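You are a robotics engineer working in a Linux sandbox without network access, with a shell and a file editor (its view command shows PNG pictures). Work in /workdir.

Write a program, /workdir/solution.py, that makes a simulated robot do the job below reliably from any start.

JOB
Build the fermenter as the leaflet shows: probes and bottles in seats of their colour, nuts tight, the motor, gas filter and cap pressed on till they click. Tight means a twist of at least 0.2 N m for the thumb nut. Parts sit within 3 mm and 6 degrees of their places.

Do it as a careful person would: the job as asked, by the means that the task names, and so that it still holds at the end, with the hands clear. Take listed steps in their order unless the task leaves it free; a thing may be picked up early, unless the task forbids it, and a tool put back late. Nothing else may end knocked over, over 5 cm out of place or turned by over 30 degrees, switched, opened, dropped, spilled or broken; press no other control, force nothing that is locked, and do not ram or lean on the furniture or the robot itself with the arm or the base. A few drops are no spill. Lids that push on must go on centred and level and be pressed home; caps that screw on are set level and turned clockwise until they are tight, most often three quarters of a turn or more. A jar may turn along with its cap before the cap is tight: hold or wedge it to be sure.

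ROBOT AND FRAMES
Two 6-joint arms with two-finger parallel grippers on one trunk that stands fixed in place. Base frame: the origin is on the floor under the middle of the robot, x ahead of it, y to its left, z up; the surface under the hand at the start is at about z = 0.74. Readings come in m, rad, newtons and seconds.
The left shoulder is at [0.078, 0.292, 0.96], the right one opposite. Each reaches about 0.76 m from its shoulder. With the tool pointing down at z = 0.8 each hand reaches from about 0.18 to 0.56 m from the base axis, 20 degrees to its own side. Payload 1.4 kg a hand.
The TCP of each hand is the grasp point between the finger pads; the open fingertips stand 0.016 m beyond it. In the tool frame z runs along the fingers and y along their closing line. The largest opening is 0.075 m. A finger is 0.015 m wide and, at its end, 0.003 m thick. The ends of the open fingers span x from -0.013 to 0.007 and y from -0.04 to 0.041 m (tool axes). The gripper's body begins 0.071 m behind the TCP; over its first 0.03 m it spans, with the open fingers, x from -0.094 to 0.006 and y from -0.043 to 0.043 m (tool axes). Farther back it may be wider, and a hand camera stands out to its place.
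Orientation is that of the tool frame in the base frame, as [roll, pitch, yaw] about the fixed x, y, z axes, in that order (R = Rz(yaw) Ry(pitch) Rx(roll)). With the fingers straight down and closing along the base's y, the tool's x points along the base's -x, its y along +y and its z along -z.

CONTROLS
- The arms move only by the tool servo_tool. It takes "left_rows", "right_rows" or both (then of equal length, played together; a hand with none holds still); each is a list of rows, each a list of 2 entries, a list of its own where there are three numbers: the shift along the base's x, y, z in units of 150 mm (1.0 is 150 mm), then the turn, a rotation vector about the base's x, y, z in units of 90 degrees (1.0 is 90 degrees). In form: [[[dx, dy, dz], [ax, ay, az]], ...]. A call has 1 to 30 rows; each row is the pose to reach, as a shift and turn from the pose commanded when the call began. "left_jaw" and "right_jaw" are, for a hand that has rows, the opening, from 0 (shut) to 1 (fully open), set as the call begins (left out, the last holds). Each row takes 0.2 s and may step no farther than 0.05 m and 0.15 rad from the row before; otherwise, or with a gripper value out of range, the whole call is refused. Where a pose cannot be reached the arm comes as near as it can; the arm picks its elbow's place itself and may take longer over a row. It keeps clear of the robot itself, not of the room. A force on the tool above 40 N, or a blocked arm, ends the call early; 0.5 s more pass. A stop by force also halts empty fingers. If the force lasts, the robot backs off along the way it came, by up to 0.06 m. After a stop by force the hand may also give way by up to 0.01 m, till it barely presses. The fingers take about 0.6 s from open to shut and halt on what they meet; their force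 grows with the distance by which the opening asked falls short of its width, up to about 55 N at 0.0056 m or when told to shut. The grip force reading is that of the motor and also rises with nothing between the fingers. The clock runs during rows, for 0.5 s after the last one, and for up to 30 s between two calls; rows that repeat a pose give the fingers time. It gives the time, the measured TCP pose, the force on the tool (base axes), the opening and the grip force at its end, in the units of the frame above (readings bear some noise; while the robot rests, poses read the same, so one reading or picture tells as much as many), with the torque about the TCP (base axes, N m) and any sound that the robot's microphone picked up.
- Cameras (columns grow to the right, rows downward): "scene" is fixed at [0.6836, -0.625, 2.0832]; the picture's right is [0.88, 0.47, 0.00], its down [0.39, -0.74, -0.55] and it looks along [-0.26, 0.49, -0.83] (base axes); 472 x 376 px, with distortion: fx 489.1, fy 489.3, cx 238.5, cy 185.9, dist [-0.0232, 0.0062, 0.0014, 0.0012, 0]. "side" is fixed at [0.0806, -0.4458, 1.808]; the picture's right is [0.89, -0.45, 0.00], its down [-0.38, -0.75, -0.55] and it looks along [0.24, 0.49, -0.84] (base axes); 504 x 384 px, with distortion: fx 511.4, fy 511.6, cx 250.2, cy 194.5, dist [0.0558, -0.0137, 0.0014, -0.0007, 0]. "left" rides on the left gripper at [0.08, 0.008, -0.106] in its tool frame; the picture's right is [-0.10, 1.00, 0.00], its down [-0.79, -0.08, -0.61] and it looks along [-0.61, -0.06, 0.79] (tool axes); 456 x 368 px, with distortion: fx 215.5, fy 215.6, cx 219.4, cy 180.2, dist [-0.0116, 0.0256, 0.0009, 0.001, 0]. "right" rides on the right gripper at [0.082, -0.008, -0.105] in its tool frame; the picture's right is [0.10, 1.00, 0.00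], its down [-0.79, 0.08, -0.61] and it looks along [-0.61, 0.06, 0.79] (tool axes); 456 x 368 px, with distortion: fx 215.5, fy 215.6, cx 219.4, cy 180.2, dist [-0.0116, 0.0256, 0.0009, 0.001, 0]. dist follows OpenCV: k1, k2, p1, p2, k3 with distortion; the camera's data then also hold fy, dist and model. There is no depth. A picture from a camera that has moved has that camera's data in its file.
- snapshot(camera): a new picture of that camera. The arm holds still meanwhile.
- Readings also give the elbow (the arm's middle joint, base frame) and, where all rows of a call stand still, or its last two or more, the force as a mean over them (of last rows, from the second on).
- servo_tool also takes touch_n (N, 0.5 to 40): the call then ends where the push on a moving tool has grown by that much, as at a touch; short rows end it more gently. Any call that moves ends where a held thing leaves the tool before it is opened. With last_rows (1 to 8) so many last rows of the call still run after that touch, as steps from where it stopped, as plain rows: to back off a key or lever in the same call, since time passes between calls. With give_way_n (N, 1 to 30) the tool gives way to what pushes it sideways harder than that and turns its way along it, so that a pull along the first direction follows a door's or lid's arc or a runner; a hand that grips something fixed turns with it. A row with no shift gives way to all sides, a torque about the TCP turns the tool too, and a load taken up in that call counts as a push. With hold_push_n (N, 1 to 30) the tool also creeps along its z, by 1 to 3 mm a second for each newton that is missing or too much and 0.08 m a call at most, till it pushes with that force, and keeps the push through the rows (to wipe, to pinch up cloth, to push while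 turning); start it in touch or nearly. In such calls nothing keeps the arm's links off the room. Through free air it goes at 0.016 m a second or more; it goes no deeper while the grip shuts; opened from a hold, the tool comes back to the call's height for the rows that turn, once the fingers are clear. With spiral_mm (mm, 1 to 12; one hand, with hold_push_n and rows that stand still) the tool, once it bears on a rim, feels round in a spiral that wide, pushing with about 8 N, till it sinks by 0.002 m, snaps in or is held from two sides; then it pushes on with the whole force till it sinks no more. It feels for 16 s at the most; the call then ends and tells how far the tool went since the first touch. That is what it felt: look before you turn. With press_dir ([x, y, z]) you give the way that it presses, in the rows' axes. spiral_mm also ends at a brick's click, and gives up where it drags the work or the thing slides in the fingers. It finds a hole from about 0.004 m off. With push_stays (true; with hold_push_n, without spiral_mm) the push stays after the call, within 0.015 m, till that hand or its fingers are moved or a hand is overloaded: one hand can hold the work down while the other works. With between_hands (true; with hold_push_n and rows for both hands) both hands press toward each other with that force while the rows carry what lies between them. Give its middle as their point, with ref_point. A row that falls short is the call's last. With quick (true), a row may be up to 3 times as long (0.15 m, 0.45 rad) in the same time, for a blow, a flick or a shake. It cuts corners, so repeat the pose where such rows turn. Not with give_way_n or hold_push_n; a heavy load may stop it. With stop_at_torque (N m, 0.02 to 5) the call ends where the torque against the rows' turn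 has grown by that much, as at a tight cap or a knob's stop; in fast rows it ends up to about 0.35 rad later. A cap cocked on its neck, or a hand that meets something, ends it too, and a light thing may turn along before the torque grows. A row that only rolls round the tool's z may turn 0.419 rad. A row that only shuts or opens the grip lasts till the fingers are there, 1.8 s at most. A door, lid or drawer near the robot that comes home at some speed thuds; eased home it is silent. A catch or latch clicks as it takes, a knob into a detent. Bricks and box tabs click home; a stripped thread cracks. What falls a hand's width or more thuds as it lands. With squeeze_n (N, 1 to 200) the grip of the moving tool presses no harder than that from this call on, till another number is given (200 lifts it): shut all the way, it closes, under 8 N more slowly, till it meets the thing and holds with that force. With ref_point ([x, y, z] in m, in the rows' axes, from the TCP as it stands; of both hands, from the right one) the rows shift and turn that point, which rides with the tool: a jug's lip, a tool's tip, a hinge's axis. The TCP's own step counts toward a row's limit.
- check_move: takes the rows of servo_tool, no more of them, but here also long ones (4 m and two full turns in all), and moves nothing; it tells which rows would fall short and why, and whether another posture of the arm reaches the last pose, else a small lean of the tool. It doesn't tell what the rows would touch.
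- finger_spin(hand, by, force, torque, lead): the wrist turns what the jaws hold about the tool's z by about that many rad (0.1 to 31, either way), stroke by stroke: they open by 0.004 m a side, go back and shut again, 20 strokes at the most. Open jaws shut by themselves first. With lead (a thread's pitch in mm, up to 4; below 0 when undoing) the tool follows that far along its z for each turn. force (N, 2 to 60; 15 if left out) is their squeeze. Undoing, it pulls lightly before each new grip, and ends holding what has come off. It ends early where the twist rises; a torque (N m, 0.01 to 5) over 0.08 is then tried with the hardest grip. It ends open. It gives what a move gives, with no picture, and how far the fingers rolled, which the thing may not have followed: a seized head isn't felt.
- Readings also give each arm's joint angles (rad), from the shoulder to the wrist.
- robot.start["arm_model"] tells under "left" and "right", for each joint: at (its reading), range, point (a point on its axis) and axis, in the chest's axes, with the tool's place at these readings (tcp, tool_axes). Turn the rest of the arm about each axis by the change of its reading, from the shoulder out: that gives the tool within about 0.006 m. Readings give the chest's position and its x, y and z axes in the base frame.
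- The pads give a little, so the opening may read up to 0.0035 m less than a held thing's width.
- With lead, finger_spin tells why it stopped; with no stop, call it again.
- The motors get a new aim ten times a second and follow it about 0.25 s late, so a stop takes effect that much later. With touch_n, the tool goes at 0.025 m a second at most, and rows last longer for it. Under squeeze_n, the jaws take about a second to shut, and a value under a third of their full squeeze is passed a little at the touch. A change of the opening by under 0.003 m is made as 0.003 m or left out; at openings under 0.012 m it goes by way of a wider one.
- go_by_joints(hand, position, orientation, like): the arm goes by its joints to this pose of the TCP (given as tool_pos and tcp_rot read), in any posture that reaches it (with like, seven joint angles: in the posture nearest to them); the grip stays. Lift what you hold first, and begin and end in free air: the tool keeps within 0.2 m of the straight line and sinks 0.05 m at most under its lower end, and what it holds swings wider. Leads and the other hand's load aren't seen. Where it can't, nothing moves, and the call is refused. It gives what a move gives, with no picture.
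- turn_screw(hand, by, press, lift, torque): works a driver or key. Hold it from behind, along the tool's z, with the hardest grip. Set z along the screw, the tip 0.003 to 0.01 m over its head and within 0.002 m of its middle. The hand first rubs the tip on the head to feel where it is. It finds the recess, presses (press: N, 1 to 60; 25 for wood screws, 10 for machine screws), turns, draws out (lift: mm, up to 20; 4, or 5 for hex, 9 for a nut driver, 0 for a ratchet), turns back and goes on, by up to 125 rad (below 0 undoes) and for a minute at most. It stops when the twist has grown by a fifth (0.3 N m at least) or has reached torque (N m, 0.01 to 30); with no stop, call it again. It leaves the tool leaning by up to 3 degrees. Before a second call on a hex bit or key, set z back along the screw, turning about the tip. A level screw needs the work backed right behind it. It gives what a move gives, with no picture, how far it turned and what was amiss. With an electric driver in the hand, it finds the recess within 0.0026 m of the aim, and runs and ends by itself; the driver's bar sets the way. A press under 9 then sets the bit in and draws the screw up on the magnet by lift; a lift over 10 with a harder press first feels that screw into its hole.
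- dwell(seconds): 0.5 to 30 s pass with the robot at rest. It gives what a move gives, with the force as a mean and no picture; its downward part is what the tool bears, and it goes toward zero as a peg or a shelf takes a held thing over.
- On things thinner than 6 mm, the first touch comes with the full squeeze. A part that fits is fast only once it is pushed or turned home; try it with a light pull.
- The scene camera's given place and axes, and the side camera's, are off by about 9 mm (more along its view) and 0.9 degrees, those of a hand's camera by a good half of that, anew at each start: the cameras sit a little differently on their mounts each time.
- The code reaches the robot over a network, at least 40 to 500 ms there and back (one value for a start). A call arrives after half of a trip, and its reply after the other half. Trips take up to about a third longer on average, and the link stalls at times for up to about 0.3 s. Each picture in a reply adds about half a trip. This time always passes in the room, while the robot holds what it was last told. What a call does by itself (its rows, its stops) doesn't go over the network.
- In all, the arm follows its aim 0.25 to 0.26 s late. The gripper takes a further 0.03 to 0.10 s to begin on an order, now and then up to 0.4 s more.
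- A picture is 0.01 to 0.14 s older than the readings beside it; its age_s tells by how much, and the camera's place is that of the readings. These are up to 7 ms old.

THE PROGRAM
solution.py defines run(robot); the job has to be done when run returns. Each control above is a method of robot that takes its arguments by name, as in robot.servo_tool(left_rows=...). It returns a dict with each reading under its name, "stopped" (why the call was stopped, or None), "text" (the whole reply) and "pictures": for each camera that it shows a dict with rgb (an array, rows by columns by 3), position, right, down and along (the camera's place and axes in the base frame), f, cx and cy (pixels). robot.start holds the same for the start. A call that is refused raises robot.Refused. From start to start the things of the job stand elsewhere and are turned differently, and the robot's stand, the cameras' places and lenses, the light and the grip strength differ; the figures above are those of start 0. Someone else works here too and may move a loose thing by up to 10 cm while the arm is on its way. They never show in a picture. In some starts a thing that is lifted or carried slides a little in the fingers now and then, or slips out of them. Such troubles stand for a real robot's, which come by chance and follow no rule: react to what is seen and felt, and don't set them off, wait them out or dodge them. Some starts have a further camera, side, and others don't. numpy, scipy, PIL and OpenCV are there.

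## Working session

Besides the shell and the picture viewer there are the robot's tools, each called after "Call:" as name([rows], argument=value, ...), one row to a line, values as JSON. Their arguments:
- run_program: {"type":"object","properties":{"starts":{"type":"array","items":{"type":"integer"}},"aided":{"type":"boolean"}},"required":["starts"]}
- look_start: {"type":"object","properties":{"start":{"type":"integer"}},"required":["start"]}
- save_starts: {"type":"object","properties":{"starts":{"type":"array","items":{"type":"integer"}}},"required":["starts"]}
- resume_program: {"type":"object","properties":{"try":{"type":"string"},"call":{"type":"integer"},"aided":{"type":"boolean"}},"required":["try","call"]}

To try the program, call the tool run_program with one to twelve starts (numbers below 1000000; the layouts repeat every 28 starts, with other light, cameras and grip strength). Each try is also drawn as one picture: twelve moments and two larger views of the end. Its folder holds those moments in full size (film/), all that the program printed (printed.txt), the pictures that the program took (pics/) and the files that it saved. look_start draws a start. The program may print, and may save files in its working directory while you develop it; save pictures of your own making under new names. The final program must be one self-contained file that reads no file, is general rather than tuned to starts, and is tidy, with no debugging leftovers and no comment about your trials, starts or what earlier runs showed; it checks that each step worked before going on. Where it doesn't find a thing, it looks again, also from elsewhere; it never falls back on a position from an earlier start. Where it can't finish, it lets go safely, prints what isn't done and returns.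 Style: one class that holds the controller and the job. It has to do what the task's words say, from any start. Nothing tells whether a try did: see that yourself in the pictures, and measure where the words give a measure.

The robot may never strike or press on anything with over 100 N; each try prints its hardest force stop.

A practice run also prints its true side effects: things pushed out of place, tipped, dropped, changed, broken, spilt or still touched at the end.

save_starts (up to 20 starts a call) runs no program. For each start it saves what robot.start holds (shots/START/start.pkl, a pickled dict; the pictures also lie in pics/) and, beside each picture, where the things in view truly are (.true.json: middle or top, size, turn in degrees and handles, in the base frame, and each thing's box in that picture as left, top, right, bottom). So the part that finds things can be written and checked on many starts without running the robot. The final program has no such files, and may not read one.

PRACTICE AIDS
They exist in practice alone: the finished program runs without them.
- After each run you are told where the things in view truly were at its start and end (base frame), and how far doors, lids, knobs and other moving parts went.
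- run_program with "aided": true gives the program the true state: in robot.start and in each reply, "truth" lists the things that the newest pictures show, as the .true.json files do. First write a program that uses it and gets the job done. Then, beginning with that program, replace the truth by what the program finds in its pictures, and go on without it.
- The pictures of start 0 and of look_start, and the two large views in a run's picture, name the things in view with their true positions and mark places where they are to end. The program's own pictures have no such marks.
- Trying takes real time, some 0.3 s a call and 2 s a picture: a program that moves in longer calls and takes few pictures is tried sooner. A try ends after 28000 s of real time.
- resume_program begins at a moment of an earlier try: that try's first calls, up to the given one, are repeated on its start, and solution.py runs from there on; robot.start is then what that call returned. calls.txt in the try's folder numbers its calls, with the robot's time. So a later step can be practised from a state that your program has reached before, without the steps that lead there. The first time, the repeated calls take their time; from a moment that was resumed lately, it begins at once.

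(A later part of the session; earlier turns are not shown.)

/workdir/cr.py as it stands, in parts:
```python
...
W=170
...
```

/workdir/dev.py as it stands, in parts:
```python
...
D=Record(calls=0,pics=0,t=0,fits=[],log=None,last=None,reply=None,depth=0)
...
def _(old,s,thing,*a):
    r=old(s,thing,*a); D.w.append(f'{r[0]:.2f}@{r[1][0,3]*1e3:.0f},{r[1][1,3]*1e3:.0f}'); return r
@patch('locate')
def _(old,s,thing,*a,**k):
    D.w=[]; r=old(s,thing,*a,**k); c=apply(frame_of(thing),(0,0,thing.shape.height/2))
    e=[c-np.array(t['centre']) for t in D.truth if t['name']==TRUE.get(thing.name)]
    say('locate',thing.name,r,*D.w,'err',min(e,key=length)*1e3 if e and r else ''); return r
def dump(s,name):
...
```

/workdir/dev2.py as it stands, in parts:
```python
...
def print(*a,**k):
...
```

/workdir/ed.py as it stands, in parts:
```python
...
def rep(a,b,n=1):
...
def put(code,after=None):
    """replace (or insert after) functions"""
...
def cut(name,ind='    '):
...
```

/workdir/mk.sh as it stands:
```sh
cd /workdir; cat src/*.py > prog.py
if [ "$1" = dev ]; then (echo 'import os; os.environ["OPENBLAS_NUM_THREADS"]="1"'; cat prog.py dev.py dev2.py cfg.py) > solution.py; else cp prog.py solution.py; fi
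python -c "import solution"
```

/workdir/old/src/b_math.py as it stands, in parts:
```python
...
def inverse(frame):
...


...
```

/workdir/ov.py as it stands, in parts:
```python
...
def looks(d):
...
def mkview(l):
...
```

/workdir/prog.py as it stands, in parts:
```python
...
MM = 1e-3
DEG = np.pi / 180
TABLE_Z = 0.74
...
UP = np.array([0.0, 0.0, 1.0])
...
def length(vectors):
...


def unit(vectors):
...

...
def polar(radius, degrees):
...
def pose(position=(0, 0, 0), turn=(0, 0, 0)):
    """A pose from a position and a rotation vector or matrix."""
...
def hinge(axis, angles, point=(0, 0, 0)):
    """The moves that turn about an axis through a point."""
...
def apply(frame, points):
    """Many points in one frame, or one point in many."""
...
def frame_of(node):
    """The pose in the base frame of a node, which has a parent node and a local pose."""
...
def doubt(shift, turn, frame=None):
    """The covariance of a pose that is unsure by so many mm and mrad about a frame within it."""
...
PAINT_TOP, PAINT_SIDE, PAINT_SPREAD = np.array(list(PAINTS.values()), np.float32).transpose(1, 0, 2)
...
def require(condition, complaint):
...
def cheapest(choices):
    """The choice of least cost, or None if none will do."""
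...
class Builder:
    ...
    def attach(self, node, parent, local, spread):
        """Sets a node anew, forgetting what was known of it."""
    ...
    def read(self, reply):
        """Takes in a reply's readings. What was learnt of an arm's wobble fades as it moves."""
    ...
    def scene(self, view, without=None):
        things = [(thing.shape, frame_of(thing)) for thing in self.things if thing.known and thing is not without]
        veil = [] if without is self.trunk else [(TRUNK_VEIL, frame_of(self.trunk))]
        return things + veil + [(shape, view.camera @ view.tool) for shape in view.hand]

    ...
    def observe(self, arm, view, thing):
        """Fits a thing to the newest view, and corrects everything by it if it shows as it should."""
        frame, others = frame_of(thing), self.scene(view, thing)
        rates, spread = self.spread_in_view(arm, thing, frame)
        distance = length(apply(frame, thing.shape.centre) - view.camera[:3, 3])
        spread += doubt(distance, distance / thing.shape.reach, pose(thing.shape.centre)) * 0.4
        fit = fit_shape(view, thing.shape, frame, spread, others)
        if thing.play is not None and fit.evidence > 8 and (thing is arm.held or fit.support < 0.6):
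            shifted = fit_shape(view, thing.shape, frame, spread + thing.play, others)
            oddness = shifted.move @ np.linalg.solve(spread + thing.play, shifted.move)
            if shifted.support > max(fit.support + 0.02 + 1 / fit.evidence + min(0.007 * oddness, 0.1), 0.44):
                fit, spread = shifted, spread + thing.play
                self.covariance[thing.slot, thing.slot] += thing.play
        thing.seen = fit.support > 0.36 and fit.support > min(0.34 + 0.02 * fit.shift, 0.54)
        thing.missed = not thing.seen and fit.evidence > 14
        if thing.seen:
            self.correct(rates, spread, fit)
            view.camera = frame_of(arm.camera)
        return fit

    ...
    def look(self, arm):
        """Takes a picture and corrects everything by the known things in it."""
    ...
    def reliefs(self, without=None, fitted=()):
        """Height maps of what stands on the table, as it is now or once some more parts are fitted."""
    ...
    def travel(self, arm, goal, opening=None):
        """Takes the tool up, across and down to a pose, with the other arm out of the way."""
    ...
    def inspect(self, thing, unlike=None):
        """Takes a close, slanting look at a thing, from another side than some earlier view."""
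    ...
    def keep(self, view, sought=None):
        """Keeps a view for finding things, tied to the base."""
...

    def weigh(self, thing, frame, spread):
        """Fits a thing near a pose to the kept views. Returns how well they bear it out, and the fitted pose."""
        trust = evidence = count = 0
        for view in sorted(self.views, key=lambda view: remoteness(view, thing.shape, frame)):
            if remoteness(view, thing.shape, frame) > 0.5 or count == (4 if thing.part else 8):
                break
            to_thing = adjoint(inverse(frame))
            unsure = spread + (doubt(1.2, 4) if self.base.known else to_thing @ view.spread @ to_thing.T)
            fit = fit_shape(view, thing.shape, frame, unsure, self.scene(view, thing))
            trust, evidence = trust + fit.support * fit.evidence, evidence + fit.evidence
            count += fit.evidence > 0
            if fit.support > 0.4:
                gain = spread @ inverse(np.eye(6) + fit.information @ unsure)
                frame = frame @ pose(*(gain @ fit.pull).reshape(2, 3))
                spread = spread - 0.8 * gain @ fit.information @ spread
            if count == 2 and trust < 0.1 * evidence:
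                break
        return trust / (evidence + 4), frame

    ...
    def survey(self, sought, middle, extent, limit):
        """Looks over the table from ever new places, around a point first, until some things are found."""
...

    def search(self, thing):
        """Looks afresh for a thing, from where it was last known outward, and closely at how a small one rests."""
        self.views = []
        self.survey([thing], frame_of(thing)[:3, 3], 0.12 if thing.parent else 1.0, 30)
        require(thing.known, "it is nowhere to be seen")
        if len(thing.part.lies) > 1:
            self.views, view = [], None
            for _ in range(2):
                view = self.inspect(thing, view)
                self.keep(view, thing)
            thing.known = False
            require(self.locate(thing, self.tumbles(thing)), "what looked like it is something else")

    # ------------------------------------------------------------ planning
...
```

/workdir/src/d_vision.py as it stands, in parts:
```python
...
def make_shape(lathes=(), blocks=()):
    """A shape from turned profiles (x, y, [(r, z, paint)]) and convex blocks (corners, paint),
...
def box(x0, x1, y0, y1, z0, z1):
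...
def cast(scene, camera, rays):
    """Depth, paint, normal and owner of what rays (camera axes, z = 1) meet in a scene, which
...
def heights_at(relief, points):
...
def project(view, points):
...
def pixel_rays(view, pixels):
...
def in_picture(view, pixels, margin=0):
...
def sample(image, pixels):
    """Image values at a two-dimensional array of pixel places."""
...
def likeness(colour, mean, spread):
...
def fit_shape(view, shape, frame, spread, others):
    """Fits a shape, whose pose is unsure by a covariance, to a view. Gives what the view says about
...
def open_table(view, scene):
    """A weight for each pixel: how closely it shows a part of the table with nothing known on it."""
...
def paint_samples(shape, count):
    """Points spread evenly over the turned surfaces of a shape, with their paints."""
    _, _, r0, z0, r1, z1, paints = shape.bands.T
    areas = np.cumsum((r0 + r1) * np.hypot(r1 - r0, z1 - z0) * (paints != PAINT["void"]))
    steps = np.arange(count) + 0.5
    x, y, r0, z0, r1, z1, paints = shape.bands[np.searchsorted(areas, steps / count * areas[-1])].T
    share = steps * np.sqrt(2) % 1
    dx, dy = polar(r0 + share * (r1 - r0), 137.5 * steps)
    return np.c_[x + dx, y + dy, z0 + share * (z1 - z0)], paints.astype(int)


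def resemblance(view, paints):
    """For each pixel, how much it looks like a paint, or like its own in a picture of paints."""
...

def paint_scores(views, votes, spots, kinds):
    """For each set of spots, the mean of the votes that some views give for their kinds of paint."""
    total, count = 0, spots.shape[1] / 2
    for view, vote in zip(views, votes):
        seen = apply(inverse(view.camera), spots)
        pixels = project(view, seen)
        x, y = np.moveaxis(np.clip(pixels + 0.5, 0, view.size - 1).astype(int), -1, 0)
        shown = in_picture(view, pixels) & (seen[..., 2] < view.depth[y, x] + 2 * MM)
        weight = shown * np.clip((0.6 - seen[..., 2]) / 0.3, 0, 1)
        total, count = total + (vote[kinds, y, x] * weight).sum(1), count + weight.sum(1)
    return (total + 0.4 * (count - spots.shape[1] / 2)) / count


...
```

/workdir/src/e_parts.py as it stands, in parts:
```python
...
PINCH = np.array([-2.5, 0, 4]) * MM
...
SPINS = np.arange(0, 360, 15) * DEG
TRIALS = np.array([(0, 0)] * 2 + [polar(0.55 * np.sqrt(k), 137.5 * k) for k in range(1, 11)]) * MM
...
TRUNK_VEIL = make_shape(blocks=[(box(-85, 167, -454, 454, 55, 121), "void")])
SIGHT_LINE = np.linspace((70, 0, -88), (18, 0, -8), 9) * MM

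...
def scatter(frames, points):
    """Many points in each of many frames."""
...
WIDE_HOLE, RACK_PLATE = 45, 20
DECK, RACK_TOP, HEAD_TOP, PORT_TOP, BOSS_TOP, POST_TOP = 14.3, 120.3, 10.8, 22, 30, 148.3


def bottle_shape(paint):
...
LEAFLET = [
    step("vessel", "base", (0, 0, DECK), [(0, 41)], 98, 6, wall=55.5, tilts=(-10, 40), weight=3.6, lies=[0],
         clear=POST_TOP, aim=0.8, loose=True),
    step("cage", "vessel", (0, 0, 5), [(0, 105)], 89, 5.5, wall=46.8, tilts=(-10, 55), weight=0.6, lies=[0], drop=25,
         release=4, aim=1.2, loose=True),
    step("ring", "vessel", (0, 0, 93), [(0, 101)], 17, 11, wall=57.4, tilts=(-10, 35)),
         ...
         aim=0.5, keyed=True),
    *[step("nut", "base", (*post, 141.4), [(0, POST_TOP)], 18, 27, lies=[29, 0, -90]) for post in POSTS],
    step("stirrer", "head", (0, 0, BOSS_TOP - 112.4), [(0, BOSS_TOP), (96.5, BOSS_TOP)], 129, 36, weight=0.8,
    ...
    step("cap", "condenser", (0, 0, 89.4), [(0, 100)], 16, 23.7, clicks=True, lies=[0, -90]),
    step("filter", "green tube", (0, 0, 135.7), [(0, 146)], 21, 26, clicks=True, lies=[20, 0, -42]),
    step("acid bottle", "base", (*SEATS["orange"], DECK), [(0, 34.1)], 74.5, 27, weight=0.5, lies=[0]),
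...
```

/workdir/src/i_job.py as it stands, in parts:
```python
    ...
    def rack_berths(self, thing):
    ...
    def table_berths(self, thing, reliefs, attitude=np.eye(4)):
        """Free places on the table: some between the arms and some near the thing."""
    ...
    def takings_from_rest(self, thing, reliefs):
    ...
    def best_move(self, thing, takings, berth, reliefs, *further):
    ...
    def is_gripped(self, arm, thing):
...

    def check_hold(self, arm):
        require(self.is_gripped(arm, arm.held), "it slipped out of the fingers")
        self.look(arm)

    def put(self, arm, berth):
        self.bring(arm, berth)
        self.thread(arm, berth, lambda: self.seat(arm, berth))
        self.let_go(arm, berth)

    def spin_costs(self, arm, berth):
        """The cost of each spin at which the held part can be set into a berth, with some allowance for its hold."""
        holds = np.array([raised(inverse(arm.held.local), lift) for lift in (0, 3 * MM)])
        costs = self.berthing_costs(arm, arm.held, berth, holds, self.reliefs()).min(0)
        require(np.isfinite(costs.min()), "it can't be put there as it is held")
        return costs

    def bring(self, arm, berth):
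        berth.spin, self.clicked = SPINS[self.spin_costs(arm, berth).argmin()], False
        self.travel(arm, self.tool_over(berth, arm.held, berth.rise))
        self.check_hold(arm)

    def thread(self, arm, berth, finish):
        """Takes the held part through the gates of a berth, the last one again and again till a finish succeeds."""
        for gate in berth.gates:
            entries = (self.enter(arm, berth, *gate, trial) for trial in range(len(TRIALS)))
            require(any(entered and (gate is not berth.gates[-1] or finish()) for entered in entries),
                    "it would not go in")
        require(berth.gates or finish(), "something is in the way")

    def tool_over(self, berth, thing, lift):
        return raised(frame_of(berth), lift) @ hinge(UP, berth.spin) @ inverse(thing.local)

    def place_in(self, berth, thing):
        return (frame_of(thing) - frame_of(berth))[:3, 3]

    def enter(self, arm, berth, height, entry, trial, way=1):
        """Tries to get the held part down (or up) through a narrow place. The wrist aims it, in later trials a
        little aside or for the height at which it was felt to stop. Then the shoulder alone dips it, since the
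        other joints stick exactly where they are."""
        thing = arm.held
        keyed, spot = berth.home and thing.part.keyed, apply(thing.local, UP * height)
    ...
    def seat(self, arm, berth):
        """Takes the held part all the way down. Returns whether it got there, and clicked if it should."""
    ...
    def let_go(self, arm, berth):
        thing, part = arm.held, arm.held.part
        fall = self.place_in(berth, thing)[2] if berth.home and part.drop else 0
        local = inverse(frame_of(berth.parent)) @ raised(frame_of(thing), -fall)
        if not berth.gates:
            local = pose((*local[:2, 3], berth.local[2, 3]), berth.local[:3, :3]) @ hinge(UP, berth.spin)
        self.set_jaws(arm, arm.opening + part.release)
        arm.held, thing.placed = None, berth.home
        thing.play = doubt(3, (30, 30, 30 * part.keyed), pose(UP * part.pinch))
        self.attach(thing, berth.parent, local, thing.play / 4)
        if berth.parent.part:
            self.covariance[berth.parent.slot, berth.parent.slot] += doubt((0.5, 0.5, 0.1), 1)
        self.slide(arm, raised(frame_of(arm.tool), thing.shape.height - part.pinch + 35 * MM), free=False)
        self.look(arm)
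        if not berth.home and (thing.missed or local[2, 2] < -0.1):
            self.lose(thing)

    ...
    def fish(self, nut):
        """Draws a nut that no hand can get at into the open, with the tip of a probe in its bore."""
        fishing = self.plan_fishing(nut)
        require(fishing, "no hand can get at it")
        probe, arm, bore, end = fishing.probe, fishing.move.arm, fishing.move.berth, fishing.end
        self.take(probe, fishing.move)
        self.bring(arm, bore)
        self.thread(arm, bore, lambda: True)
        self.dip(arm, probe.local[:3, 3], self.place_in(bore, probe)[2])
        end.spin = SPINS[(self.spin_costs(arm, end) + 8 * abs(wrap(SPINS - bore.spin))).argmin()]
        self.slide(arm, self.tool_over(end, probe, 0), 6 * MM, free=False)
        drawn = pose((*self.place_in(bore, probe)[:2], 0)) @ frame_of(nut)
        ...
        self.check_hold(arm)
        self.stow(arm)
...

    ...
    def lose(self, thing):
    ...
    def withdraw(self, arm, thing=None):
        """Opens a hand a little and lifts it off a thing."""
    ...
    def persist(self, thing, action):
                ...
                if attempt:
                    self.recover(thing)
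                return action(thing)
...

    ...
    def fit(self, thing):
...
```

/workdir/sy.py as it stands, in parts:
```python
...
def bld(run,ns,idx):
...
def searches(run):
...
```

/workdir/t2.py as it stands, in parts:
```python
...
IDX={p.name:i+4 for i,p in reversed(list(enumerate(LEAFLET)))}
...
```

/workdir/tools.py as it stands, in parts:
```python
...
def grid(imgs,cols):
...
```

```bash
cd /workdir && cat > t3.py <<'E'
from t2 import *
ims=[]
for run,n,name in eval(sys.argv[1]):
    b,t,T,L=bld(run,[n],IDX[name]); v=b.views[0]; P=np.unique(paint_samples(t.shape,32)[1])
    vote=np.max([resemblance(v,p)-v.explained for p in P],0)
    ims+=[cv2.resize(x[::-1,::-1],None,fx=.75,fy=.75,interpolation=cv2.INTER_AREA) for x in ((v.rgb[...,::-1]*300).clip(0,255).astype(np.uint8),cv2.cvtColor(((vote+1)*127).astype(np.uint8),cv2.COLOR_GRAY2BGR))]
cv2.imwrite('v/a.png',grid(ims,4))
E
python t3.py "[('022/7',47,'cage'),('022/15',103,'blue probe'),('022/38',87,'black tube'),('022/33',41,'motor')]"
```

```text
(no output)
```

View /workdir/v/a.png

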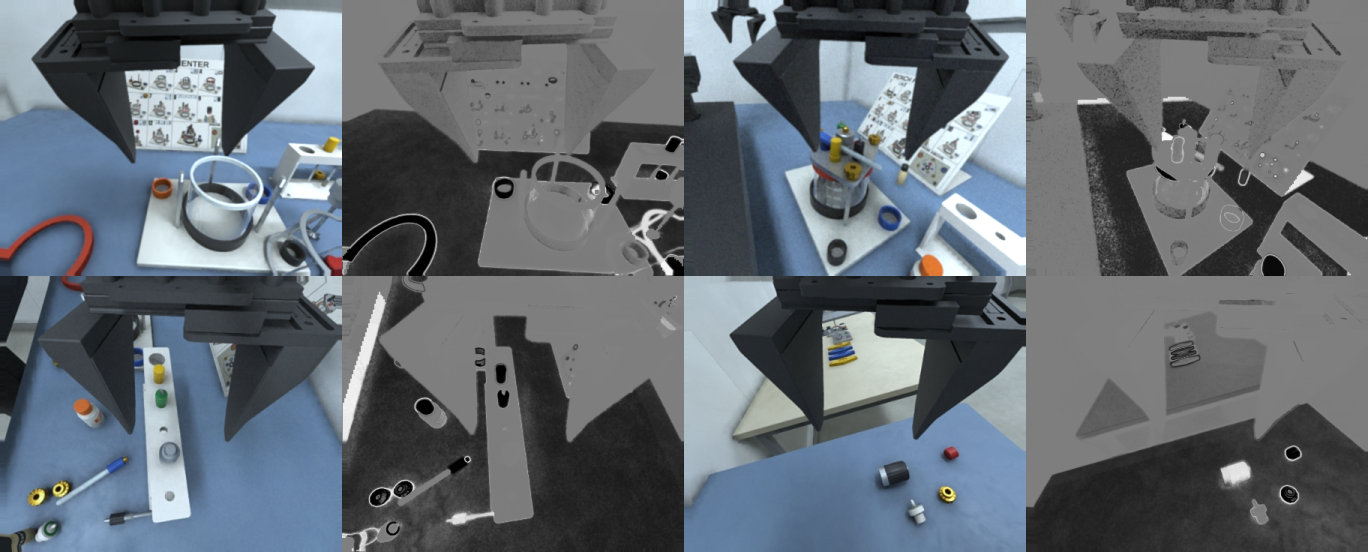

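```bash
cd /workdir && cat > e3.py <<'E'
from ed import *
put('''
def resemblance(colours, paints):
    """How much colours look like paints, whichever way these face."""
    return likeness(colours, ((PAINT_TOP + PAINT_SIDE) / 2)[paints], (PAINT_SPREAD * (1.5, 0.9, 0.9))[paints])


def expect(view, scene):
    """Notes for each pixel of a view how far off the known scene is, and how well that explains its colour."""
    grid = np.mgrid[0.5:view.size[0]:2, 0.5:view.size[1]:2]
    depth, paints = (cv2.resize(np.float32(layer).reshape(grid.shape[1:]).T, tuple(view.size), interpolation=0)
                     for layer in cast(scene, view.camera, pixel_rays(view, grid.reshape(2, -1).T))[:2])
    shifted = (np.roll(paints.astype(int), shift, (0, 1)) for shift in itertools.product((-1, 1), (-1, 1)))
    view.depth, view.explained = depth, np.max([resemblance(view.colour, layer) for layer in shifted], 0)


def pixels_showing(view, seen):
    """The picture indices of points in a camera's frame, and whether the known scene leaves them in sight."""
    pixels = project(view, seen)
    x, y = np.moveaxis(np.clip(pixels + 0.5, 0, view.size - 1).astype(int), -1, 0)
    return y, x, in_picture(view, pixels) & (seen[..., 2] < view.depth[y, x] + 2 * MM)


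def cover(view, shape, frame):
    """How much more of a view is explained with a shape at a pose than without it."""
    patch = np.mgrid[-1.3:1.3:70j, -1.3:1.3:70j, 0:1].reshape(3, -1).T
    patch = apply(inverse(view.camera) @ frame, shape.centre) + shape.reach * patch
    rays = patch / patch[:, 2:].clip(0.01)
    depth, paints, _, owner = cast([(shape, frame)], view.camera, rays)
    y, x, shown = pixels_showing(view, rays * depth[:, None])
    return np.mean((resemblance(view.colour[y, x], paints) - view.explained[y, x]) * shown * (owner == 0))


def stray_poses(views, shape, attitudes, relief, middle, extent, random):
    """Poses around a point, on top of anything and at any lean, that put a shape's paints where some views show
    them unexpectedly. A crowd of random poses is jiggled, and thinned out with some left in every region."""
    points, paints = paint_samples(shape, 32)
    paints, kinds = np.unique(paints, return_inverse=True)
    votes = [np.array([resemblance(view.colour, paint) - view.explained + 0.4 for paint in paints]) for view in views]
    feet = np.vstack([points, random.permutation(shape.skin[ConvexHull(shape.skin).vertices])[:32]])

    def jiggled(frames, scale):
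        sizes = scale * random.uniform(0, 1, (2, len(frames), 1)) * random.normal(size=(2, len(frames), 3))
        pivots, moves = random.choice(points, len(frames)), np.tile(np.eye(4), (len(frames), 1, 1))
        turns = Rotation.from_rotvec(sizes[0] / shape.reach)
        moves[:, :3, :3], moves[:, :3, 3] = turns.as_matrix(), pivots - turns.apply(pivots) + sizes[1] / 2
        frames = frames @ moves
        spots, ceilings = scatter(frames, feet), random.uniform(TABLE_Z, TABLE_Z + 0.2, (len(frames), 1))
        ground = heights_at(relief, spots)
        frames[:, 2, 3] += (np.where(ground < ceilings, ground, TABLE_Z) - spots[..., 2]).max(1)
        total, count = 0, len(points) / 2
        for view, vote in zip(views, votes):
            seen = scatter(inverse(view.camera) @ frames, points)
            y, x, shown = pixels_showing(view, seen)
            weights = shown * np.clip((0.6 - seen[..., 2]) / 0.3, 0, 1)
            total, count = total + (vote[kinds, y, x] * weights).sum(1), count + weights.sum(1)
        return frames, total / count

    frames = hinge(UP, random.uniform(0, 2 * np.pi, 20000)) @ random.choice(attitudes, 20000)
    frames[:, :2, 3] += random.normal(middle[:2], extent, (len(frames), 2))
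    frames, scores = jiggled(frames, 0.7 * shape.reach)
    for count, rounds, scale in ((2500, 8, 24), (600, 30, 14), (150, 70, 8), (24, 60, 4)):
        regions = apply(frames, shape.centre)[:, :2] // 0.06 @ (1, 100)
        order = np.lexsort((-scores, regions))
        ranks = np.arange(len(order)) - np.searchsorted(regions[order], regions[order])
        best = order[np.argsort(2 * ranks / count - scores[order])[:count]]
        frames, scores = frames[best], scores[best]
        for _ in range(rounds):
            others, rivals = jiggled(frames, scale * MM)
            frames, scores = np.where((rivals > scores)[:, None, None], others, frames), np.maximum(rivals, scores)
    return frames[scores > 0.3]
''','expect')
cut('paint_scores','')
E
python e3.py; ./mk.sh; cat > t2.py <<'E'
from sy import *
IDX={p.name:i+4 for i,p in reversed(list(enumerate(LEAFLET)))}
def test(run,ns,name,n=4):
    b,t,T,L=bld(run,ns,IDX.get(name,name)); t0=time.time(); mid=apply(frame_of(t),t.shape.centre); R=[]
    for f in stray_poses(b.views,t.shape,np.array([np.eye(4)]+t.part.lies),b.reliefs()[...,0],mid,.1,b.random):
        w,g=b.weigh(t,f,doubt(2,2/t.shape.reach,pose(t.shape.centre))); R.append((sum(cover(v,t.shape,g) for v in b.views),w,g))
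    def d(g): return f"e{length(apply(g,UP*t.shape.height/2)-T[0])*1e3:.0f}" if T else ''
    print(run,ns[0],t.name,'true tilt',T and T[1],f'{time.time()-t0:.1f}s',*[f"| {s:.2f} {w:.2f} {d(g)} t{np.arccos(g[2,2])/DEG:.0f}" for s,w,g in sorted(R,key=lambda r:-r[1])[:n]])
if __name__=='__main__':
  for run,n0,name in [('022/7',46,'cage'),('022/7',77,'cage'),('022/7',108,'cage'),('022/8',106,'green tube'),('022/8',137,'green tube'),('022/15',102,'blue probe'),('022/15',133,'blue probe'),('022/15',164,'blue probe'),('022/33',102,'cage')]: test(run,range(n0,n0+5),name)
  for run,n0,name in [('022/38',86,'black tube'),('022/33',34,'filter'),('022/33',40,'motor')]: test(run,range(n0,n0+2),name)
E
OPENBLAS_NUM_THREADS=1 python t2.py
```

```text
022/7 46 cage true tilt 13 5.1s | 0.09 0.09 e271 t19 | 0.02 0.08 e124 t59 | 0.08 0.06 e275 t39 | 0.06 0.06 e293 t89
022/7 77 cage true tilt 13 5.5s | 0.16 0.67 e4 t13 | 0.16 0.66 e4 t13 | 0.01 0.49 e229 t69 | 0.01 0.30 e229 t92
022/7 108 cage true tilt 13 5.5s | 0.02 0.27 e177 t74 | 0.03 0.23 e169 t106 | 0.05 0.17 e206 t102 | 0.03 0.12 e248 t108
022/8 106 green tube true tilt 88 8.8s | 0.09 0.58 e2 t86 | 0.09 0.57 e3 t86 | 0.09 0.56 e4 t87 | 0.08 0.52 e8 t83
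022/8 137 green tube true tilt 88 7.0s | 0.08 0.54 e4 t87 | 0.08 0.51 e7 t91 | 0.07 0.50 e11 t81 | 0.08 0.48 e2 t87
022/15 102 blue probe true tilt 79 5.6s | 0.04 0.56 e1 t78 | 0.04 0.47 e1 t79 | -0.01 0.17 e44 t122 | 0.01 0.17 e82 t49
022/15 133 blue probe true tilt 79 5.3s | 0.07 0.64 e1 t79 | 0.08 0.61 e1 t78 | 0.06 0.49 e10 t73 | -0.00 0.19 e71 t14
022/15 164 blue probe true tilt 79 6.2s | 0.05 0.60 e1 t79 | 0.05 0.50 e2 t78 | 0.00 0.26 e113 t18 | 0.00 0.23 e116 t122
022/33 102 cage true tilt 100 8.2s | 0.11 0.43 e4 t100 | 0.10 0.42 e2 t80 | 0.10 0.41 e2 t80 | 0.00 0.38 e86 t80
022/38 86 black tube true tilt None 3.5s | 0.03 0.71  t90 | 0.05 0.26  t89 | 0.04 0.24  t81 | 0.04 0.24  t82
022/33 34 filter true tilt None 2.9s | 0.37 0.61  t66 | 0.37 0.61  t64 | 0.37 0.60  t67 | 0.37 0.60  t65
022/33 40 motor true tilt None 2.3s | 0.29 0.33  t146 | 0.26 0.28  t157 | 0.26 0.27  t154 | 0.26 0.26  t147
```

```bash
cd /workdir && cat > e4.py <<'E'
from ed import *
rep('''turned surfaces of a shape, with their paints."""''','''turned surfaces of a shape, with their normals and paints."""''')
rep('''    return np.c_[x + dx, y + dy, z0 + share * (z1 - z0)], paints.astype(int)''','''    normals = unit(np.transpose([*polar(z1 - z0, 137.5 * steps), r0 - r1]))
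    return np.c_[x + dx, y + dy, z0 + share * (z1 - z0)], normals, paints.astype(int)''')
rep('points, paints = paint_samples(shape, 32)','points, normals, paints = paint_samples(shape, 56)')
rep('''            seen = scatter(inverse(view.camera) @ frames, points)
''','''            relative = inverse(view.camera) @ frames
            seen = scatter(relative, points)
            facing = 4 * np.maximum(-(unit(seen[:, :1]) @ relative[:, :3, :3])[:, 0] @ normals.T, 0)
''')
rep('(vote[kinds, y, x] * weights)','(vote[kinds, y, x] * facing * weights)')
rep('view.explained + 0.4 for','view.explained + 0.1 for')
rep('frames[scores > 0.3]','frames[scores > 0.12]')
rep('''    """How much more of a view is explained with a shape at a pose than without it."""''','''    """How much more of a view is explained with a shape at a pose than without it, and how much it covers."""''')
rep('''    return np.mean((resemblance(view.colour[y, x], paints) - view.explained[y, x]) * shown * (owner == 0))''','''    gains = (resemblance(view.colour[y, x], paints) - view.explained[y, x])[shown & (owner == 0)]
    return gains.sum(), len(gains)''')
put('''
    def tumbles(self, thing, frame):
        """The ways in which a thing can rest on a level surface at about a pose, as candidates."""
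        middle = apply(frame, thing.shape.centre)
        spot = pose((*middle[:2], LEVELS[LEVELS < max(middle[2] - 4 * MM, TABLE_Z + MM)].max()))
        for attitude in [np.eye(4)] + thing.part.lies:
            lying = abs(attitude[2, 2]) < 0.9
            spread = doubt((3, 3, 0.3), (0, 60 * lying, 200 * lying), inverse(attitude))
            for heading in range(0, 360, 30 if lying else 360):
                yield self.base, spot @ hinge(UP, heading * DEG) @ attitude, spread

    def sightings(self, thing, candidates):
        for parent, frame, spread in candidates:
            score, frame = self.weigh(thing, frame, spread)
            yield Record(score=score, parent=parent, frame=frame, spread=spread)

    def first_sighting(self, thing):
        best = Record(score=0)
        for sighting in self.sightings(thing, self.candidates(thing)):
            best = max(best, sighting, key=lambda choice: choice.score)
            if best.score > 0.6 and thing is not self.leaflet:
                break
        return best

    def stray_sighting(self, thing, extent):
        """The best sighting of a thing that may have fallen any way up onto anything. Besides meeting its edges,
        it has to explain as much of the views as any other does."""
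        shape, frame = thing.shape, frame_of(thing)
        views = self.views[-7:]
        for view in views:
            expect(view, self.scene(view))
        strays = stray_poses(views, shape, [np.eye(4)] + thing.part.lies, self.reliefs()[..., 0],
                             apply(frame, shape.centre), extent, self.random)
        spread = doubt(2, 2 / shape.reach, pose(shape.centre))
        candidates = [(self.base, stray, spread) for stray in strays] + list(self.candidates(thing))
        for place in [frame, *strays[:1]]:
            candidates += self.tumbles(thing, place)
        sightings = [sighting for sighting in self.sightings(thing, candidates) if sighting.score > 0.2]
        covers = [np.sum([cover(view, shape, sighting.frame) for view in views], 0) for sighting in sightings]
        for sighting, (gain, area) in zip(sightings, covers):
            sighting.score *= np.clip(gain / max(np.max(covers, 0)[0], 0.15 * area, 1), 0, 1) ** 2
            sighting.score *= 1 if sighting.spread is spread else 1.15
        return max([Record(score=0)] + sightings, key=lambda choice: choice.score)

    def locate(self, thing, extent=0.12):
        """Looks for a thing in the kept views; for one that was lost, mainly within an extent of its last place."""
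        for view in self.views:
            view.camera = frame_of(self.base) @ view.anchor
        best = self.stray_sighting(thing, extent) if thing.part and thing.parent else self.first_sighting(thing)
        thing.hunch = best.frame[:3, 3] if best.score > 0.2 else None
        if best.score > 0.42:
            self.attach(thing, best.parent, inverse(frame_of(best.parent)) @ best.frame,
                        best.spread * (4 if thing is self.base else 1))
            thing.known, thing.play = True, best.spread if thing.part else None
            for view in self.views:
                view.open = np.minimum(view.open, open_table(view, [(thing.shape, best.frame)]))
        return thing.known
''')
rep('''14.3, 120.3, 10.8, 22, 30, 148.3
''','''14.3, 120.3, 10.8, 22, 30, 148.3
LEVELS = TABLE_Z + np.array([0, DECK, RACK_TOP, 134.6]) * MM
''')
E
python e4.py; ./mk.sh; cat > t2.py <<'E'
from sy import *
IDX={p.name:i+4 for i,p in reversed(list(enumerate(LEAFLET)))}
def test(run,ns,name,ext=.1,n=3):
    b,t,T,L=bld(run,ns,IDX.get(name,name)); t0=time.time(); R=[]; old=b.sightings
    def spy(*a):
        for s in old(*a): s.w=s.score; R.append(s); yield s
    b.sightings=spy; b.stray_sighting(t,ext); out=[]; got=[]
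    for s in sorted((r for r in R if r.w>.2),key=lambda r:-r.score):
        g=s.frame; c=apply(g,UP*t.shape.height/2)
        if all(g[:3,2]@h[:3,2]<.9 or length(c-d)>.02 for h,d in got) and len(got)<n:
            got.append((g,c)); out.append(f"| {s.score:.2f}({s.w:.2f}) "+(f"e{length(c-T[0])*1e3:.0f} " if T else '')+f"t{np.arccos(g[2,2])/DEG:.0f}"+'s'*(s.spread is R[0].spread))
    print(run,ns[0],t.name[:6],T and T[1],f'{time.time()-t0:.0f}s',*out,flush=True)
if __name__=='__main__':
  if 'a' in sys.argv[1]:
    for run,n0,name in [('022/7',46,'cage'),('022/7',77,'cage'),('022/7',108,'cage'),('022/8',106,'green tube'),('022/15',102,'blue probe'),('022/33',102,'cage')]: test(run,range(n0,n0+5),name)
    for run,n0,name in [('022/38',86,'black tube'),('022/33',34,'filter'),('022/33',40,'motor'),('022/38',90,'vessel'),('022/17',49,'head'),('022/21',28,'cage'),('022/38',82,'alkali bottle')]: test(run,range(n0,n0+2),name)
  if 'b' in sys.argv[1]:
    for run in ('022/17','022/21','022/33','022/38'):
      for name,a,z,ins,ok in searches(run):
        if len(ins)==2 and name in sys.argv[2]: test(run,ins,9 if run=='022/21' else name,.01)
E
export OPENBLAS_NUM_THREADS=1; python t2.py a > o1.txt & python t2.py b nut,cap,filter,motor; wait; cat o1.txt
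```

```text
022/17 62 nut 180 12s | 0.64(0.59) e1 t180 | 0.30(0.54) e5 t89 | 0.29(0.60) e3 t60
022/21 60 nut 180 10s | 0.63(0.58) e2 t180 | 0.39(0.61) e3 t58 | 0.34(0.48) e5 t90
022/21 70 nut 180 12s | 0.63(0.57) e1 t180 | 0.25(0.50) e5 t82 | 0.21(0.50) e3 t63
022/21 80 nut 54 11s | 0.66(0.58) e1 t55 | 0.49(0.47) e4 t90 | 0.48(0.51) e2 t15s
022/33 23 cap None 7s | 0.81(0.71) t92 | 0.77(0.75) t89 | 0.43(0.53) t15s
022/33 29 nut 180 10s | 0.00(0.24) e72 t76s | 0.00(0.25) e7 t115s | 0.00(0.25) e73 t61s
022/33 36 filter None 14s | 0.85(0.76) t69 | 0.24(0.39) t90 | 0.21(0.36) t132
022/33 42 motor None 12s | 0.70(0.62) t91
022/33 48 cap None 8s | 0.93(0.86) t180 | 0.85(0.86) t0 | 0.53(0.57) t99
022/33 54 nut 180 8s | 0.66(0.57) e1 t180 | 0.34(0.44) e6 t90 | 0.32(0.49) e7 t60
022/33 60 filter None 15s | 0.76(0.66) t67 | 0.31(0.39) t91 | 0.24(0.35) t86s
022/33 66 motor None 13s | 0.65(0.59) t91 | 0.09(0.23) t98s | 0.01(0.22) t90
022/33 72 cap None 7s | 0.91(0.85) t180 | 0.87(0.85) t0 | 0.53(0.59) t95
022/33 84 filter None 10s | 0.86(0.77) t0 | 0.38(0.44) t69 | 0.23(0.41) t96
022/33 90 motor None 10s | 0.54(0.48) t180 | 0.15(0.41) t0 | 0.02(0.25) t90
022/38 18 cap None 4s | 0.94(0.83) t0 | 0.75(0.67) t180 | 0.48(0.54) t96
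022/38 24 nut 54 7s | 0.81(0.71) e1 t57 | 0.59(0.55) e4 t88 | 0.50(0.49) e3 t91
022/38 31 filter None 13s | 0.72(0.63) t67 | 0.35(0.41) t90 | 0.22(0.33) t130
022/38 37 motor None 13s | 0.68(0.62) t90 | 0.02(0.24) t96
022/38 43 cap None 8s | 0.83(0.75) t92 | 0.82(0.76) t89 | 0.49(0.56) t131s
022/38 49 nut 54 11s | 0.63(0.55) e1 t55 | 0.45(0.42) e4 t57 | 0.44(0.49) e2 t36s
022/38 57 motor None 11s | 0.52(0.52) t176s | 0.06(0.35) t0 | 0.00(0.20) t90
022/38 63 cap None 7s | 0.91(0.83) t0 | 0.76(0.68) t180 | 0.47(0.53) t84
022/38 70 nut 180 9s | 0.68(0.61) e1 t180 | 0.42(0.48) e2 t75 | 0.38(0.54) e5 t100
022/7 46 cage 13 20s | 0.32(0.28) e296 t99 | 0.17(0.23) e296 t81
022/7 77 cage 13 17s | 0.66(0.66) e4 t13s | 0.02(0.22) e222 t21s | 0.01(0.21) e232 t157s
022/7 108 cage 13 19s | 0.61(0.53) e236 t106 | 0.00(0.38) e233 t72
022/8 106 green  88 16s | 0.31(0.31) e27 t114s | 0.19(0.31) e19 t91s | 0.14(0.31) e15 t88s
022/15 102 blue p 79 14s | 0.47(0.47) e1 t79s | 0.01(0.24) e88 t138s | 0.01(0.26) e23 t99s
022/33 102 cage 100 21s | 0.46(0.40) e7 t100 | 0.00(0.38) e86 t80s
022/38 86 black  None 9s | 0.35(0.72) t87 | 0.28(0.28) t105s | 0.22(0.24) t87
022/33 34 filter None 12s | 0.70(0.62) t67 | 0.45(0.58) t114s | 0.36(0.46) t135
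022/33 40 motor None 8s | 0.67(0.60) t90 | 0.29(0.36) t127s | 0.08(0.25) t90
022/38 90 vessel None 8s | 0.87(0.80) t0 | 0.26(0.27) t152s | 0.11(0.45) t100
022/17 49 head 0 7s | 0.90(0.80) e15 t0 | 0.13(0.26) e26 t16s
022/21 28 cage 180 8s | 0.77(0.74) e3 t0 | 0.00(0.22) e233 t52s | 0.00(0.35) e11 t92
022/38 82 alkali 90 7s | 0.87(0.79) e2 t91 | 0.25(0.29) e146 t92s | 0.25(0.27) e167 t102s
```

```bash
cd /workdir && cat > t4.py <<'E'
from sy import *
ims=[]
for run in ('022/7','022/8','022/38'):
    L=looks('runs/'+run.replace('/','_start')); G=np.moveaxis(np.mgrid[-.3:.6:.004,-.9:.9:.004,0:1],0,-1)[:,:,0]; tot=0;cnt=0
    for n in list(L)[4:110:2]:
        l=L[n]; v=mkview(l); s=apply(inverse(v.camera)@l['things'][1][1],G); p=project(v,s); ok=in_picture(v,p)&(s[...,2]>.05)&(p[...,1]<150)
        tot=tot+sample(v.rgb,p)*ok[...,None]; cnt=cnt+ok[...,None]
    im=(tot/(cnt+1e-3)*300).clip(0,255).astype(np.uint8)[...,::-1].copy(); im[25::25,::5]=255; im[::5,25::25]=255; ims.append(im); print(l['things'][1][1][:3,3]*1e3)
cv2.imwrite('v/a.png',grid(ims,3))
E
python t4.py; cp v/a.png v/b.png; python cr.py "022/33:23,24@25#18 022/33:48,49@50#18 022/33:72,73@74#18 022/38:18,19@20#18 022/38:43,44@45#18 022/38:63,64@65#18" 6
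```

```text
[433.6 210.9 740. ]
[330.9 100.9 740. ]
[382.   59.7 740. ]
```

View /workdir/v/b.png

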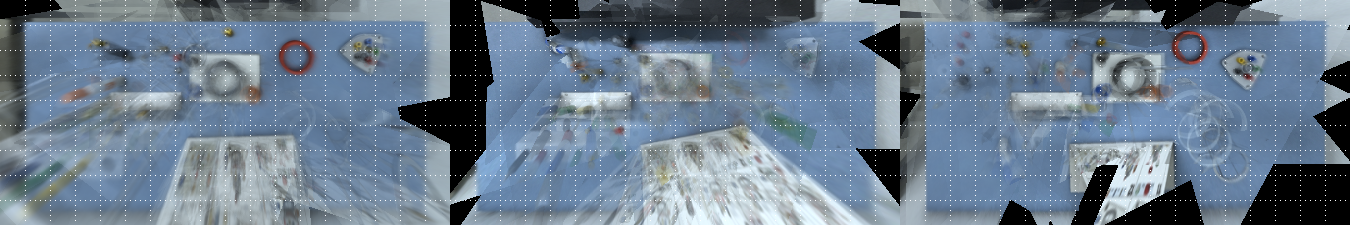

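View /workdir/v/a.png

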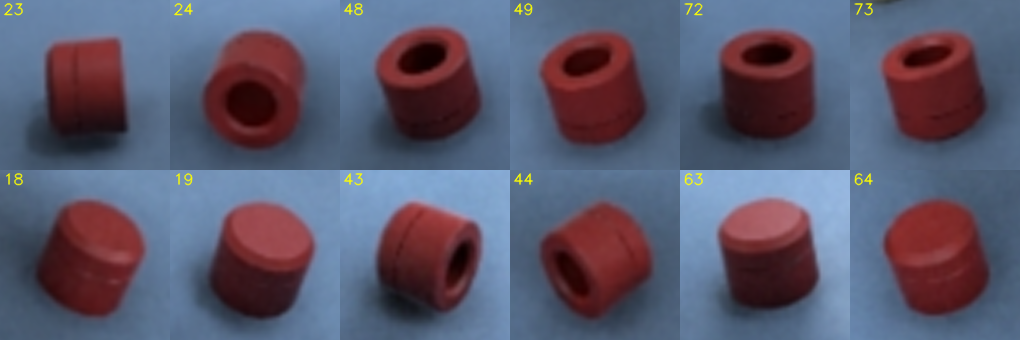

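```bash
cd /workdir && cat > e5.py <<'E'
from ed import *
rep('''turned surfaces of a shape, with their normals and paints."""''','''turned surfaces of a shape, with their paints."""''')
rep('''    normals = unit(np.transpose([*polar(z1 - z0, 137.5 * steps), r0 - r1]))
    return np.c_[x + dx, y + dy, z0 + share * (z1 - z0)], normals, paints.astype(int)''','''    return np.c_[x + dx, y + dy, z0 + share * (z1 - z0)], paints.astype(int)''')
rep('points, normals, paints = paint_samples(shape, 56)','points, paints = paint_samples(shape, 32)')
rep('''            relative = inverse(view.camera) @ frames
            seen = scatter(relative, points)
            facing = 4 * np.maximum(-(unit(seen[:, :1]) @ relative[:, :3, :3])[:, 0] @ normals.T, 0)
''','''            seen = scatter(inverse(view.camera) @ frames, points)
''')
rep('(vote[kinds, y, x] * facing * weights)','(vote[kinds, y, x] * weights)')
rep('view.explained + 0.1 for','view.explained + 0.4 for')
rep('frames[scores > 0.12]','frames[scores > 0.3]')
rep('lies=[29, 0, -90]','lies=[35, 0, -90]')
rep('lies=[20, 0, -42]','lies=[22, 0, -42]')
rep('''SIGHT_LINE =''','''FLOOR_VEIL = make_shape(blocks=[(box(-400, -210, -1000, 1000, -1, 0), "unknown")])
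SIGHT_LINE =''')
rep('''        veil = [] if without is self.trunk else [(TRUNK_VEIL, frame_of(self.trunk))]
        return things + veil + [''','''        veils = [(veil, frame_of(thing)) for veil, thing in ((TRUNK_VEIL, self.trunk), (FLOOR_VEIL, self.base))
                 if thing.known and thing is not without]
        return things + veils + [''')
rep('def weigh(self, thing, frame, spread):','def weigh(self, thing, parent, frame, spread):')
rep('Returns how well they bear it out, and the fitted pose."""','Returns a sighting, scored by how well they bear it out."""')
rep('return trust / (evidence + 4), frame','return Record(score=trust / (evidence + 4), trust=trust, parent=parent, frame=frame, spread=given)')
rep('''        trust = evidence = count = 0
''','''        given, trust, evidence, count = spread, 0, 0, 0
''')
cut('sightings')
put('''
    def first_sighting(self, thing):
        best = Record(score=0)
        for candidate in self.candidates(thing):
            best = max(best, self.weigh(thing, *candidate), key=lambda sighting: sighting.score)
            if best.score > 0.6 and thing is not self.leaflet:
                break
        return best

    def stray_sighting(self, thing, extent):
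        """The best sighting of a thing that may have fallen any way up onto anything. Besides meeting edges
        where it should, it has to explain as many edges and pixels as any other good one does."""
        shape, frame, views = thing.shape, frame_of(thing), self.views[-7:]
        for view in views:
            expect(view, self.scene(view))
        strays = stray_poses(views, shape, [np.eye(4)] + thing.part.lies, self.reliefs()[..., 0],
                             apply(frame, shape.centre), extent, self.random)
        spread = doubt(2, 2 / shape.reach, pose(shape.centre))
        candidates = [(self.base, stray, spread) for stray in strays] + list(self.candidates(thing))
        for place in [frame, *strays[:1]]:
            candidates += self.tumbles(thing, place)
        sightings = [self.weigh(thing, *candidate) for candidate in candidates]
        best = max(sightings, key=lambda sighting: sighting.score)
        good = [sighting for sighting in sightings if sighting.score > max(0.7 * best.score, 0.3)]
        covers = [np.sum([cover(view, shape, sighting.frame) for view in views], 0) for sighting in good]
        for sighting, (gain, area) in zip(good, covers):
            sighting.score *= np.clip(gain / max(np.max(covers, 0)[0], 0.15 * area, 1), 0, 1) ** 2
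            sighting.score *= (sighting.trust / max(other.trust for other in good)) ** 0.4
            sighting.score *= 1.05 if sighting.spread is spread else 1.15
        return max(good, key=lambda sighting: sighting.score, default=best)
''')
put('''
    def search(self, thing):
        """Looks afresh for a thing, from where it was last known outward, and then closely at how it rests."""
        self.views = []
        self.survey([thing], frame_of(thing)[:3, 3], 0.12 if thing.parent else 1.0, 30)
        require(thing.known, "it is nowhere to be seen")
        self.views, view = self.views[-1:], None
        for _ in range(2):
            view = self.inspect(thing, view)
            self.keep(view, thing)
        self.lose(thing)
        require(self.locate(thing, 15 * MM), "what looked like it is something else")
''')
rep('''            if shifted.support > max(fit.support + 0.02 + 1 / fit.evidence + min(0.007 * oddness, 0.1), 0.44):
''','''            hurdle = 0.1 + 1 / fit.evidence if thing is arm.held else 0.02 + min(0.007 * oddness, 0.1)
            if shifted.support > max(fit.support + hurdle + 1 / fit.evidence, 0.44):
''')
put('''
    def check_hold(self, arm):
        """Sees that a thing is still held and how it sits in the fingers, even if it has slid or swung far."""
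        thing = arm.held
        require(self.is_gripped(arm, thing), "it slipped out of the fingers")
        view = self.look(arm)
        if thing.missed:
            slips = self.random.normal(0, (8 * MM, MM, 8 * MM, 0.15, 0.6, 0.15), (80, 6)) * np.c_[0:1:80j]
            holds = [pose(PINCH + slip[:3], slip[3:]) @ pose(-PINCH) @ thing.local for slip in slips]
            others = self.scene(view, thing)
            fits = [fit_shape(view, thing.shape, frame_of(arm.tool) @ hold, thing.play, others) for hold in holds]
            scores = [fit.support * fit.evidence / (fit.evidence + 4) for fit in fits]
            require(scores[0] > 0.17 or max(scores) > 0.45, "it does not show in the fingers as it should")
            if max(scores) > max(scores[0] + 0.2, 0.45):
                best = np.argmax(scores)
                self.attach(thing, arm.tool, holds[best] @ pose(*fits[best].move.reshape(2, 3)), thing.play / 4)
                self.observe(arm, view, thing)

    def thread(self, arm, berth, finish):
        """Takes the held part through the gates of a berth, the last one again and again till a finish succeeds."""
        for gate in berth.gates:
            entries = (self.enter(arm, berth, *gate, trial) for trial in range(len(TRIALS)))
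            require(any(entered and (gate is not berth.gates[-1] or finish()) for entered in entries),
                    "it would not go in")

    def put(self, arm, berth):
        self.bring(arm, berth)
        if berth.gates:
            self.check_hold(arm)
            self.thread(arm, berth, lambda: self.seat(arm, berth))
        else:
            self.look(arm)
            self.seat(arm, berth)
        self.let_go(arm, berth)

    def bring(self, arm, berth):
        berth.spin, self.clicked = SPINS[self.spin_costs(arm, berth).argmin()], False
        self.travel(arm, self.tool_over(berth, arm.held, berth.rise))

    def stow(self, arm):
        """Puts what a hand holds away, in the rack or else on the table."""
        thing, part, reliefs = arm.held, arm.held.part, self.reliefs()
        attitudes = [*part.lies, np.eye(4)] if part.hangs else [np.eye(4), *part.lies]
        choices = [self.rack_berths(thing)] if part.hangs and not thing.missed else []
        for berths in choices + [self.table_berths(thing, reliefs, attitude) for attitude in attitudes]:
            takings = self.takings_from_rest(thing, reliefs)
            move = cheapest(self.best_move(thing, takings, berth, reliefs) for berth in berths)
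            with contextlib.suppress(RuntimeError):
                if move and self.is_gripped(arm, thing):
                    return self.put(arm, move.berth)
            require(arm.held, f"the hand met something over the {thing.name}")
        raise RuntimeError(f"there is no place for the {thing.name}")

    def recover(self, thing, afresh):
        """Gets the hands clear after a mishap and sees whether a thing is still held, still in its place, or lost.
        One that is held oddly, or is to be taken afresh, is put down."""
        for arm in self.arms:
            if arm.held and not self.is_gripped(arm, arm.held):
                self.lose(arm.held)
                arm.held = None
            if not arm.parked and not arm.held:
                self.withdraw(arm, thing)
            if not arm.parked:
                self.look(arm)
                if thing.known and not thing.seen and not thing.placed and not arm.held:
                    self.lose(thing)
            if arm.held and (afresh or arm.held is not thing or thing.missed):
                self.stow(arm)
''')
rep('self.recover(thing)','self.recover(thing, attempt % 2 == 0)')
rep('''        self.bring(arm, bore)
''','''        self.bring(arm, bore)
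        self.check_hold(arm)
''')
rep('(thing.missed or local[2, 2] < -0.1)','(not thing.seen or local[2, 2] < -0.1)')
E
python e5.py; ./mk.sh; python - <<'E'
s=open('/workdir/t2.py').read()
s=s.replace("old=b.sightings","old=b.weigh").replace("        for s in old(*a): s.w=s.score; R.append(s); yield s","        s=old(*a); s.w=s.score; R.append(s); return s").replace("b.sightings=spy","b.weigh=spy").replace("if r.w>.2","if r.w!=r.score")
open('/workdir/t2.py','w').write(s)
s=open('/workdir/dev.py').read()
s=s.replace("D.w.append(f'{r[0]:.2f}@{r[1][0,3]*1e3:.0f},{r[1][1,3]*1e3:.0f}')","r.w=r.score; D.w.append(r)").replace("*D.w,'err'","*[f'{x.score:.2f}({x.w:.2f})@{x.frame[0,3]*1e3:.0f},{x.frame[1,3]*1e3:.0f},t{np.arccos(x.frame[2,2].clip(-1,1))/DEG:.0f}' for x in sorted(D.w,key=lambda x:-x.score)[:3]],'err'")
open('/workdir/dev.py','w').write(s)
E
export OPENBLAS_NUM_THREADS=1; python t2.py a > o1.txt & python t2.py b nut,cap | cut -c1-70; wait; cut -c1-80 o1.txt
```

```text
022/17 62 nut 180 6s | 0.62(0.59) e1 t180 | 0.25(0.55) e5 t87 | 0.23(0
022/21 60 nut 180 6s | 0.62(0.58) e2 t180 | 0.33(0.57) e4 t54 | 0.27(0
022/21 70 nut 180 6s | 0.63(0.61) e2 t178s | 0.21(0.50) e5 t83 | 0.15(
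022/21 80 nut 54 5s | 0.66(0.59) e1 t54 | 0.44(0.52) e2 t16s | 0.40(0.
022/33 23 cap None 4s | 0.82(0.71) t92 | 0.74(0.75) t89
022/33 29 nut 180 5s | 0.00(0.32) e76 t178s | 0.00(0.32) e2 t180
022/33 48 cap None 3s | 0.91(0.87) t179s | 0.78(0.87) t1s | 0.43(0.62)
022/33 54 nut 180 5s | 0.68(0.64) e1 t179s | 0.22(0.49) e7 t57 | 0.22(
022/33 72 cap None 4s | 0.91(0.87) t179s | 0.80(0.87) t1s | 0.40(0.61)
022/38 18 cap None 4s | 0.91(0.82) t0 | 0.73(0.66) t180
022/38 24 nut 54 6s | 0.82(0.71) e1 t56 | 0.56(0.55) e4 t88
022/38 43 cap None 4s | 0.83(0.75) t92 | 0.78(0.76) t89 | 0.46(0.58) t
022/38 49 nut 54 5s | 0.62(0.56) e1 t54 | 0.40(0.44) e4 t49 | 0.39(0.4
022/38 63 cap None 4s | 0.92(0.83) t0 | 0.77(0.68) t180
022/38 70 nut 180 6s | 0.66(0.64) e2 t178s | 0.32(0.54) e5 t100 | 0.24
022/7 46 cage 13 14s | 0.69(0.66) e5 t13s
022/7 77 cage 13 13s | 0.70(0.66) e3 t13s
022/7 108 cage 13 14s | 0.70(0.67) e2 t13s
022/8 106 green  88 8s | 0.59(0.58) e2 t86s | 0.05(0.41) e97 t93s | 0.05(0.50) e
022/15 102 blue p 79 8s | 0.58(0.56) e1 t78s
022/33 102 cage 100 12s | 0.45(0.43) e4 t100s | 0.40(0.42) e2 t80s | 0.00(0.38) 
022/38 86 black  None 6s | 0.83(0.72) t86
022/33 34 filter None 6s | 0.70(0.62) t66 | 0.40(0.56) t117s | 0.28(0.45) t135
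022/33 40 motor None 5s | 0.69(0.60) t90
022/38 90 vessel None 6s | 0.87(0.80) t0
022/17 49 head 0 5s | 0.92(0.80) e15 t0
022/21 28 cage 180 7s | 0.76(0.74) e3 t0
022/38 82 alkali 90 5s | 0.86(0.79) e2 t91
```

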